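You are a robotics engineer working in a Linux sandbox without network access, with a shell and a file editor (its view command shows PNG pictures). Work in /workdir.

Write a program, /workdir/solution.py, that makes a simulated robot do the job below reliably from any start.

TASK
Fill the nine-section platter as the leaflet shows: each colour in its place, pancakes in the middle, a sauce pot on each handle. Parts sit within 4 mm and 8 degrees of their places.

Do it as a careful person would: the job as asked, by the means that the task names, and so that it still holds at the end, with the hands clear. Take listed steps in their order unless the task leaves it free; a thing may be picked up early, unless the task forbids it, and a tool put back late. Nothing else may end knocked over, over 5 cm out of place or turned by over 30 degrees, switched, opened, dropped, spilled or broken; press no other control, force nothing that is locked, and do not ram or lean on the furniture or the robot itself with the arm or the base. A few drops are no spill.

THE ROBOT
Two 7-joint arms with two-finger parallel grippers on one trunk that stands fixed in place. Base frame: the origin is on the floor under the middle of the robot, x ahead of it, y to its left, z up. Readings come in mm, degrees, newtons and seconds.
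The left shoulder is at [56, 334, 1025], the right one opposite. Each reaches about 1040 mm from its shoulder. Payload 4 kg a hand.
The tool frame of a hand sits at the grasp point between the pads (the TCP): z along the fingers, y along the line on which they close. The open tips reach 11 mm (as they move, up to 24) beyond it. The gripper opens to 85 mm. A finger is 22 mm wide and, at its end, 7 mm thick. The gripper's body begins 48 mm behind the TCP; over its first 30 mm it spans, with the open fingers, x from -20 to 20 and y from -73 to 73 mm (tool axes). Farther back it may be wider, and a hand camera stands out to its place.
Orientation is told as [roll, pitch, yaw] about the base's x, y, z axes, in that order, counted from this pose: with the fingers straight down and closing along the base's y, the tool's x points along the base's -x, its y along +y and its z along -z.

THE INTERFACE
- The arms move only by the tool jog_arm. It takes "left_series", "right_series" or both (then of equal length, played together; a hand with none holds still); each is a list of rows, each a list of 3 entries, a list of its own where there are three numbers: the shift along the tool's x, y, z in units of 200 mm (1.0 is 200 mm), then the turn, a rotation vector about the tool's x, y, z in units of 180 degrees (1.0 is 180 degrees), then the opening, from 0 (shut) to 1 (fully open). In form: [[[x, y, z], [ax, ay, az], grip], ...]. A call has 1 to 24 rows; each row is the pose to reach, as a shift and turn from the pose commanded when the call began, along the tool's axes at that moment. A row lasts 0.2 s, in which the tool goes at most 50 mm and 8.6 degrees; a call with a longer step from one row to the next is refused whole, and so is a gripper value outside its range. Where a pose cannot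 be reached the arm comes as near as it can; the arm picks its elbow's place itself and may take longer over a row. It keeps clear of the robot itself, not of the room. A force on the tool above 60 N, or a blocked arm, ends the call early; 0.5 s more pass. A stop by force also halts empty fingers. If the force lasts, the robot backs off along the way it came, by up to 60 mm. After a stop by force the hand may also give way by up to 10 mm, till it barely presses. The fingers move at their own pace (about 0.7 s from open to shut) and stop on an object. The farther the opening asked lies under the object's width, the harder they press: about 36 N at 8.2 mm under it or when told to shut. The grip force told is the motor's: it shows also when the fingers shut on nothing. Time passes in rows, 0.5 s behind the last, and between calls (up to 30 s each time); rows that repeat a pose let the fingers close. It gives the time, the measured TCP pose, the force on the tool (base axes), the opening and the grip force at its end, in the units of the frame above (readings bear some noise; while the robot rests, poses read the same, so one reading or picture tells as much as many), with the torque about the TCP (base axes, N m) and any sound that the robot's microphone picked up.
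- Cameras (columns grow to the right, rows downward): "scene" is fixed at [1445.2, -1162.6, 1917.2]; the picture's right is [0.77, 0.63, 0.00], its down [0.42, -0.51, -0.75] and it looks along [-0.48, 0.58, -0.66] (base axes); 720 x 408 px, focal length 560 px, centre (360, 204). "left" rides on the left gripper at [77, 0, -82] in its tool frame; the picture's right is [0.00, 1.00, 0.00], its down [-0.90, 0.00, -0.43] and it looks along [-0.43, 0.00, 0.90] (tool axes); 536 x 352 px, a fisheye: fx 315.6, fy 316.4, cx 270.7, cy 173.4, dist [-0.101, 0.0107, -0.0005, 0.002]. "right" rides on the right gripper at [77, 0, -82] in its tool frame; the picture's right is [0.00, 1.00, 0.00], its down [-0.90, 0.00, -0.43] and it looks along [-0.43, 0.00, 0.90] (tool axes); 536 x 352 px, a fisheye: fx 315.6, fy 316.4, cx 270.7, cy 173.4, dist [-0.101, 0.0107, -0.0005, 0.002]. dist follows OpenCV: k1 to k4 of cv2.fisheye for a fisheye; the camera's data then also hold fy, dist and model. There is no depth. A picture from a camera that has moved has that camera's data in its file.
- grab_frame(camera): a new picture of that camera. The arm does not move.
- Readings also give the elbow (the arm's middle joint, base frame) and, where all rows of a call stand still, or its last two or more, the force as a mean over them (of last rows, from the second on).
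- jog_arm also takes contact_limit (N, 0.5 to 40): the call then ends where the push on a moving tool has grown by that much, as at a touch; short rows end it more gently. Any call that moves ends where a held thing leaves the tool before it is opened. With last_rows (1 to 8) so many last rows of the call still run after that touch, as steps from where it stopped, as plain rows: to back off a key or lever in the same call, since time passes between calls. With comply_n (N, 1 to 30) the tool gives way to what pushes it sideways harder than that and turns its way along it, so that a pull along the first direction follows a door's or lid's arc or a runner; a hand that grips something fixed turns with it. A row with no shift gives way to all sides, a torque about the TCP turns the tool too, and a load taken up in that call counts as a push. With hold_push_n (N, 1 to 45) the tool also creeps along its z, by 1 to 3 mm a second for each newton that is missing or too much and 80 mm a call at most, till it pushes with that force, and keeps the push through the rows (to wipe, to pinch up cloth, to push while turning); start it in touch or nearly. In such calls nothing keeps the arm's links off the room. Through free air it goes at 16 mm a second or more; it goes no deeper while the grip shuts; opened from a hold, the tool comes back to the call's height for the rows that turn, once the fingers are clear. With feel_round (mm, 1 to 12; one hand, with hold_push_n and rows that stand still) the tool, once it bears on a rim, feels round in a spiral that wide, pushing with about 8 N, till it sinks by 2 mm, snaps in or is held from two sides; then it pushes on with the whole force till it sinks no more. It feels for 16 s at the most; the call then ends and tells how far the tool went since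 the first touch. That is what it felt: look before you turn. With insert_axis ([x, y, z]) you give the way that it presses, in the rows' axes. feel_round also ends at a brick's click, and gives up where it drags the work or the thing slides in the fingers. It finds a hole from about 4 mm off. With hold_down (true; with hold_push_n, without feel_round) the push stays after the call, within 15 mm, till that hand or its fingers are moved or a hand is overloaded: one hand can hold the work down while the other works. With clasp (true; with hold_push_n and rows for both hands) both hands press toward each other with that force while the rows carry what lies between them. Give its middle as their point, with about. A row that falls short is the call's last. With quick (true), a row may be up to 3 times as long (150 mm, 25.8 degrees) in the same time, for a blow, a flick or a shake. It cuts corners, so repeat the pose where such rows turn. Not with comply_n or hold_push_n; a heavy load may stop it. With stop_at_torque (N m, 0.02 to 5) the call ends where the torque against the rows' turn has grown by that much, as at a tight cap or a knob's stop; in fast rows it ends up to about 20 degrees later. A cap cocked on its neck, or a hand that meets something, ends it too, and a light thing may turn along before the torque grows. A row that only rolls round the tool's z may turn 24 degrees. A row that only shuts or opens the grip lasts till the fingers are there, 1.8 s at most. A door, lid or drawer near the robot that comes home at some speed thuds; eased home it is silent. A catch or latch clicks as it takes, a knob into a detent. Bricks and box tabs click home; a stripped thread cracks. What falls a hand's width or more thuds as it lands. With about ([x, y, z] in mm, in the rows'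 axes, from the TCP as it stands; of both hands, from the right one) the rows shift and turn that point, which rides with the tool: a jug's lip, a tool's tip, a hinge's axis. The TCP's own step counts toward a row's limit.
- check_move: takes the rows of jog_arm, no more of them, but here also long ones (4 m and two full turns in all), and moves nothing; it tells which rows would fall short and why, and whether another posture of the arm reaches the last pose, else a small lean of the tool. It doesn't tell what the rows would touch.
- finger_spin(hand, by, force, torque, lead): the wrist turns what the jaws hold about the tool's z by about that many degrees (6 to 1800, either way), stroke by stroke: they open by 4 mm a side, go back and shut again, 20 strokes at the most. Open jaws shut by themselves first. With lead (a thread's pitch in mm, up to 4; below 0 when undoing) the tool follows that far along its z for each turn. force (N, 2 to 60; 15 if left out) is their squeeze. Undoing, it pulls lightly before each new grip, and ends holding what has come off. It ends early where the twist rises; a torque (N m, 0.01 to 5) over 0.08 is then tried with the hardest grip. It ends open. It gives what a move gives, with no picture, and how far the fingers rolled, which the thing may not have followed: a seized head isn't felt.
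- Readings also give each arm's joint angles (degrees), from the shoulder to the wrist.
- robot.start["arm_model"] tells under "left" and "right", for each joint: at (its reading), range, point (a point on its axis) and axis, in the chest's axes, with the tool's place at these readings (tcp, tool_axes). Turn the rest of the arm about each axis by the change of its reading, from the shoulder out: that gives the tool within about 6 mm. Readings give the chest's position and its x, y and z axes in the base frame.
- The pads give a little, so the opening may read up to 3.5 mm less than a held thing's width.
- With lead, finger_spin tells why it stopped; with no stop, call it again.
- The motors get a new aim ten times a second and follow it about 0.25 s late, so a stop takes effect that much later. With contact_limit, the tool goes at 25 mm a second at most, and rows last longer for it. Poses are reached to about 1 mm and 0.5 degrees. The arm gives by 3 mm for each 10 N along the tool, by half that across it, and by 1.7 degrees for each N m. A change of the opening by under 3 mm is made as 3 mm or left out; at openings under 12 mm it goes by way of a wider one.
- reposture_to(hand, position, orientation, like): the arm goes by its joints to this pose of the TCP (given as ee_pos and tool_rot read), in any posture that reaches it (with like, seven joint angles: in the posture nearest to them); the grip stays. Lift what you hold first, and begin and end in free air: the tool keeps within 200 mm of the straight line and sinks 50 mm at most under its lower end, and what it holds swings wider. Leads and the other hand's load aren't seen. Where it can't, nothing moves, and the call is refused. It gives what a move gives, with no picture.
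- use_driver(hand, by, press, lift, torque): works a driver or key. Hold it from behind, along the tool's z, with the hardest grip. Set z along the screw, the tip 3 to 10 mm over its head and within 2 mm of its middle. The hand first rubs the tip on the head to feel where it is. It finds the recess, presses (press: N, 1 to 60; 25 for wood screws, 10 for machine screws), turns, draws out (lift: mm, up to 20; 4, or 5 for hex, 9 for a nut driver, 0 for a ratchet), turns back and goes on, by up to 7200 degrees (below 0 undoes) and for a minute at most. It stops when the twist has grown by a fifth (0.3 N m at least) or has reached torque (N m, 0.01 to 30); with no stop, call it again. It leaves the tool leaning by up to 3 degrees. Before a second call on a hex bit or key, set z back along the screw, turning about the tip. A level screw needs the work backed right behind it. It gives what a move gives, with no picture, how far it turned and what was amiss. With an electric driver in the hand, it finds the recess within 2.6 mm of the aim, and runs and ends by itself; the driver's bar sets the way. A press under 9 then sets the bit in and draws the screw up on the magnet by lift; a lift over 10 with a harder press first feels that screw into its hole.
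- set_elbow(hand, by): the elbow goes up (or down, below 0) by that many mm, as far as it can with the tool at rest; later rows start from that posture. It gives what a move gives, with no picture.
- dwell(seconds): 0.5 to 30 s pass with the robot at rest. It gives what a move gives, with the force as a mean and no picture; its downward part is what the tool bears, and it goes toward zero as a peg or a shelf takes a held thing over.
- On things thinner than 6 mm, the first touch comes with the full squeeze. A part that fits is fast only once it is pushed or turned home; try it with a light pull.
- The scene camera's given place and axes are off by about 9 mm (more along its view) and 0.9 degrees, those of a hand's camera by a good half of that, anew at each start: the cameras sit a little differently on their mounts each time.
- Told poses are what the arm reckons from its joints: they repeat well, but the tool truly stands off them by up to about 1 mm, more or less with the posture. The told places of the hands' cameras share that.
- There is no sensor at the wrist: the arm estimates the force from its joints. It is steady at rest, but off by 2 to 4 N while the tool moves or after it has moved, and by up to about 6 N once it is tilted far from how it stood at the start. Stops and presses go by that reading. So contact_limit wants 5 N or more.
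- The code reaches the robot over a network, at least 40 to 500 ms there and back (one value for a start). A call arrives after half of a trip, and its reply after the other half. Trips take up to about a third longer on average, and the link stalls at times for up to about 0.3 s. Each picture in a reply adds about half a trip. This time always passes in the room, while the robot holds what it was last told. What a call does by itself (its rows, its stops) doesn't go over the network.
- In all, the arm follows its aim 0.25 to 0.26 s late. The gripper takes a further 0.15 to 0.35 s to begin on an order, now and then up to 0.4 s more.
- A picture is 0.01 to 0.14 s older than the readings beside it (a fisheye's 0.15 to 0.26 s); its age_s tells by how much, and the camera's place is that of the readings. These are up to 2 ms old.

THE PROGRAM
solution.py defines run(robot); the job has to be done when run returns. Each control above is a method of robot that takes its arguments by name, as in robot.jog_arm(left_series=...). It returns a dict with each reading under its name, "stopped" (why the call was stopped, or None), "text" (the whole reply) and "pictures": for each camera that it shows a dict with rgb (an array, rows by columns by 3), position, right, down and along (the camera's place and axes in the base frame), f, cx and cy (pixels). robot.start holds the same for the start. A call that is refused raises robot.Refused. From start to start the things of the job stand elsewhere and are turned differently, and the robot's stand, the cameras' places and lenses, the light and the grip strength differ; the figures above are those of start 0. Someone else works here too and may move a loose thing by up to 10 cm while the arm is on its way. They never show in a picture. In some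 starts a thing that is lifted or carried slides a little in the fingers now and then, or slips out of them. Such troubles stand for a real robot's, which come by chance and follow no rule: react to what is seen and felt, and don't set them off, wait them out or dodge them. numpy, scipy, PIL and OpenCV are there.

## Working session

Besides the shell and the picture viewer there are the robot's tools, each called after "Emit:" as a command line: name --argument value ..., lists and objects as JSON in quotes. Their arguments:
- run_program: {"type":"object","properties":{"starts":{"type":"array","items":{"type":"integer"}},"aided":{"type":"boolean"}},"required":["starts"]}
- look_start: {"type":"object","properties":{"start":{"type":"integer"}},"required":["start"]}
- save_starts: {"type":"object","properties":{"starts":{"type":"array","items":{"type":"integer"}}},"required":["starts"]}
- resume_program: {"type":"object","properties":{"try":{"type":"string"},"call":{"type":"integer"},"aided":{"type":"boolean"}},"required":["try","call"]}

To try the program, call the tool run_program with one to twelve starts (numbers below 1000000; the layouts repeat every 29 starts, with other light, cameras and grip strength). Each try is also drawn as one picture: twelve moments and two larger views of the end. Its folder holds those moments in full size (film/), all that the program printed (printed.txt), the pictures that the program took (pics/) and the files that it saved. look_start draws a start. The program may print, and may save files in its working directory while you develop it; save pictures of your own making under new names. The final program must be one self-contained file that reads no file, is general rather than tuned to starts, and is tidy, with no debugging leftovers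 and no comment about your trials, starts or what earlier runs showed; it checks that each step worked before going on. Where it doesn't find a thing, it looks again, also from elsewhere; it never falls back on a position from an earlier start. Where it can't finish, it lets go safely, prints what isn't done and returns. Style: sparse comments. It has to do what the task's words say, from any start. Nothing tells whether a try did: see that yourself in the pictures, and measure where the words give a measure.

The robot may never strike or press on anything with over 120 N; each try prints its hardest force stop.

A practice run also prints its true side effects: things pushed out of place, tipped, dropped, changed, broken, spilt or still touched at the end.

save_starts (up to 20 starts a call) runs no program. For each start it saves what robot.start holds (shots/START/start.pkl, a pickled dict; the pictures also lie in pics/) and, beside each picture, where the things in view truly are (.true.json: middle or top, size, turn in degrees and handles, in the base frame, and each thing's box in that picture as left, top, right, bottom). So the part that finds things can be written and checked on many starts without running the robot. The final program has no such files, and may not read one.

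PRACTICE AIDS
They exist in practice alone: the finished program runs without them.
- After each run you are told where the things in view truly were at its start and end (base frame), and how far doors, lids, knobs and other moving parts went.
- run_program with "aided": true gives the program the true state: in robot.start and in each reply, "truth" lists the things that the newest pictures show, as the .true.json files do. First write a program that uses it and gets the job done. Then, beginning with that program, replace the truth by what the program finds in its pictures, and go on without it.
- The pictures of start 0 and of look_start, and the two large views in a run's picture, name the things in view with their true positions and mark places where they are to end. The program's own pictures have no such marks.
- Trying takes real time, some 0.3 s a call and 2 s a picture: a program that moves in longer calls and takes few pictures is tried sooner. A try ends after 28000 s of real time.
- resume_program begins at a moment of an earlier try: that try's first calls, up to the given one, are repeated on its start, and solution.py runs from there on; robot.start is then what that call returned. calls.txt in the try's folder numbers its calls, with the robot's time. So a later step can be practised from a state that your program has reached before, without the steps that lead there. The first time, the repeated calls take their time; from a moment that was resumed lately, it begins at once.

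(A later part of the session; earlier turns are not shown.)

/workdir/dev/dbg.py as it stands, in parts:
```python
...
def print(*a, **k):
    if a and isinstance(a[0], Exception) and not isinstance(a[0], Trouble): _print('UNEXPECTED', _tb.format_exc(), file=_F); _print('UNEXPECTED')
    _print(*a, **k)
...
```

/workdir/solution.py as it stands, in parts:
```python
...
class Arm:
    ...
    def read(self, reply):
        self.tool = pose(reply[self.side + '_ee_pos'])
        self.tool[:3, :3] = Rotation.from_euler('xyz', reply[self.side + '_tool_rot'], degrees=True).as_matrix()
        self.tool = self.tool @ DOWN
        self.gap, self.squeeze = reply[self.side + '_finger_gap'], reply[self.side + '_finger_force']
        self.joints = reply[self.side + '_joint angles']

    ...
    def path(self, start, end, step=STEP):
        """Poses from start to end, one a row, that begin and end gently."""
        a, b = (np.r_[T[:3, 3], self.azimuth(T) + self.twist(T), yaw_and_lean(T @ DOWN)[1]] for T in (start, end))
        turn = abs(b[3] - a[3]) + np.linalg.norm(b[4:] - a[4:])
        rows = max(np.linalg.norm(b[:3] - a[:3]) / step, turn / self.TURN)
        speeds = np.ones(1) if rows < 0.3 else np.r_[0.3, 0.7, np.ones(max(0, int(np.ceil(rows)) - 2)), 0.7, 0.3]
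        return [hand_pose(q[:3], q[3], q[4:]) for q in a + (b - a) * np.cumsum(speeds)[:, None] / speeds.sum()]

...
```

```bash
cd /workdir && cat > dev/chk2.py <<'E'
import sys,numpy as np
# start, platter x y yaw, cucumber yolk beef white pepper mushroom carrot cabbage centre (x y yaw), stack mustard soy (x y)
A=[90,135,180,225,270,315,0,45]
for line in sys.stdin:
    v=list(map(float,line.replace(';',' ').split())); s,P,r=int(v[0]),v[1:4],v[4:]; assert len(r)==33,s
    res=[]
    for flip in (0,180):
        y=P[2]+flip; d=lambda p,R,a:np.hypot(*(np.subtract(p[:2],P[:2])-R*np.array([np.cos(np.radians(y+a)),np.sin(np.radians(y+a))])))
        xy=[d(r[3*k:],58.5,a) for k,a in enumerate(A)]+[d(r[24:],0,0),d(r[27:],0,0),d(r[29:],121.5,180),d(r[31:],121.5,0)]
        an=[abs((r[3*k+2]-y-a+90+180)%360-180) for k,a in enumerate(A)]+[abs((r[26]-y+22.5)%45-22.5)]
        res.append((max(xy),max(an)))
    m=min(res); print(s,'max %.1f mm, %.0f deg'%m,'OK' if m[0]<4 and m[1]<8 else 'BAD')
E
python3 dev/chk2.py <<'E'
1160 607 64 -171; 617 6 -171; 655 29 -126; 666 73 -81; 642 112 -36; 598 123 9; 559 98 54; 548 55 99; 572 16 144; 607 64 -36; 606 64; 726 83; 487 46
1162 651 -17 136; 610 -59 136; 652 -75 -179; 693 -57 -134; 710 -15 -89; 691 27 -44; 650 43 1; 608 24 46; 592 -18 91; 651 -17 -133; 651 -16; 738 -100; 563 67
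1163 633 17 -167; 620 75 13; 583 48 58; 575 4 103; 602 -33 147; 646 -40 -167; 683 -14 -122; 690 30 -77; 664 68 -32; 634 17 -77; 633 16; 515 -9; 751 43
1165 634 -5 -67; 580 -28 114; 612 -60 158; 658 -60 -156; 689 -28 -111; 689 17 -67; 657 50 -22; 611 49 23; 579 17 68; 635 -5 -22; 632 -5; 682 -117; 586 107
1167 651 49 -1; 650 -10 179; 692 6 -136; 710 48 -91; 693 89 -46; 652 108 -1; 609 92 44; 592 50 89; 608 7 134; 651 49 89; 651 49; 772 46; 529 52
1169 615 90 -172; 623 32 -172; 662 54 -128; 674 98 -83; 650 138 -37; 607 149 8; 568 127 53; 556 83 98; 579 43 143; 615 91 -127; 614 89; 735 106; 494 74
1171 696 92 -92; 636 95 88; 652 51 132; 693 32 177; 735 48 -137; 755 90 -93; 740 132 -48; 698 151 -3; 656 136 43; 696 91 -138; 695 93; 690 -29; 701 214
1173 651 171 -22; 627 116 158; 672 115 -158; 705 147 -113; 706 193 -67; 673 226 -22; 628 225 23; 596 193 68; 596 148 113; 651 170 -112; 652 170; 763 125; 539 217
1175 601 25 -19; 581 -30 161; 626 -29 -154; 657 6 -110; 654 51 -64; 621 81 -19; 575 79 26; 545 45 71; 547 -1 116; 601 25 -19; 601 25; 714 -15; 486 66
1177 607 66 165; 592 9 165; 637 15 -150; 665 51 -105; 659 96 -60; 623 124 -15; 578 117 30; 550 82 75; 556 36 120; 608 66 -15; 607 67; 724 36; 490 97
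1179 664 -6 -122; 715 -37 -122; 722 8 -77; 695 44 -31; 651 51 14; 614 24 58; 607 -21 104; 634 -57 149; 678 -63 -166; 664 -7 -76; 664 -6; 728 96; 602 -109
1181 652 63 -168; 640 121 12; 602 94 57; 594 50 103; 620 13 148; 665 5 -167; 701 31 -123; 710 75 -78; 684 113 -33; 652 62 -78; 651 63; 532 38; 770 88
E
python3 - <<'E'
import glob,os,cv2,numpy as np
rows=[]
for d in sorted(glob.glob('/workdir/runs/021_*')):
    f=sorted(glob.glob(d+'/pics/*.png'),key=lambda p:int(os.path.basename(p).split('_')[0])); f=[p for p in f if int(os.path.basename(p).split('_')[0])>0]
    a=cv2.resize(cv2.imread(f[0]),(268,176),interpolation=cv2.INTER_AREA); b=cv2.resize(cv2.imread(f[-1]),(268,176),interpolation=cv2.INTER_AREA)
    im=np.hstack([a,b]); cv2.putText(im,d[-4:],(4,16),0,0.55,(255,255,0),2); rows.append(im)
cv2.imwrite('/workdir/v/a.png',np.vstack([np.hstack(rows[k:k+3]) for k in range(0,12,3)]))
E
md5sum solution.py
```

```text
1160 max 1.2 mm, 0 deg OK
1162 max 2.0 mm, 1 deg OK
1163 max 1.4 mm, 1 deg OK
1165 max 2.0 mm, 1 deg OK
1167 max 1.6 mm, 0 deg OK
1169 max 1.8 mm, 1 deg OK
1171 max 1.8 mm, 1 deg OK
1173 max 2.8 mm, 1 deg OK
1175 max 1.9 mm, 1 deg OK
1177 max 1.7 mm, 0 deg OK
1179 max 2.4 mm, 1 deg OK
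1181 max 1.3 mm, 1 deg OK
c2330c53b443113279567bf0be8fecb8  solution.py
```

View /workdir/v/a.png

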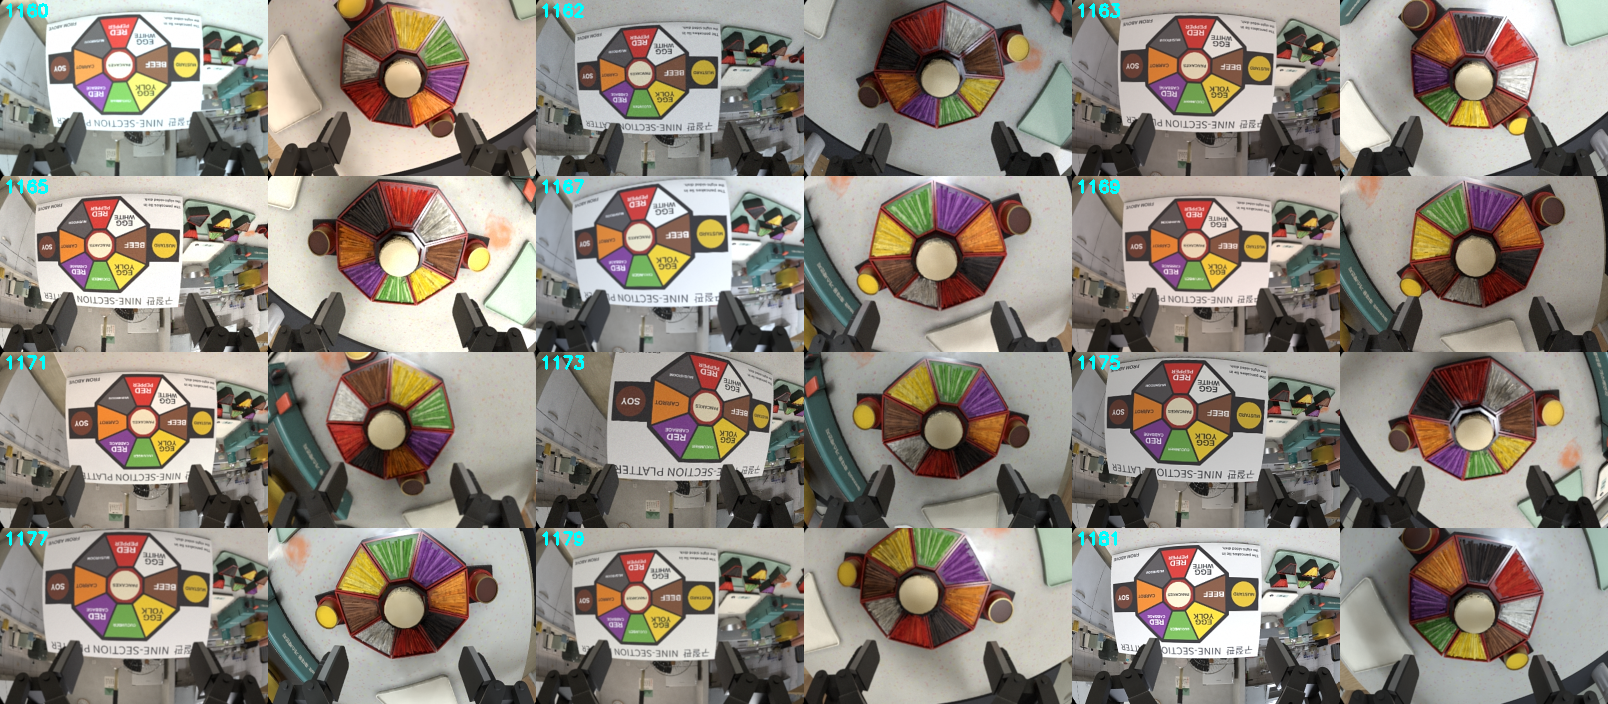

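```bash
cd /workdir && md5sum solution.py && wc -l solution.py && python3 -c "import ast;ast.parse(open('solution.py').read());print('parses')" && grep -nE "open\(|pickle|truth|imwrite|imread|\.save\(" solution.py | head
```

```text
c2330c53b443113279567bf0be8fecb8  solution.py
1905 solution.py
parses
```

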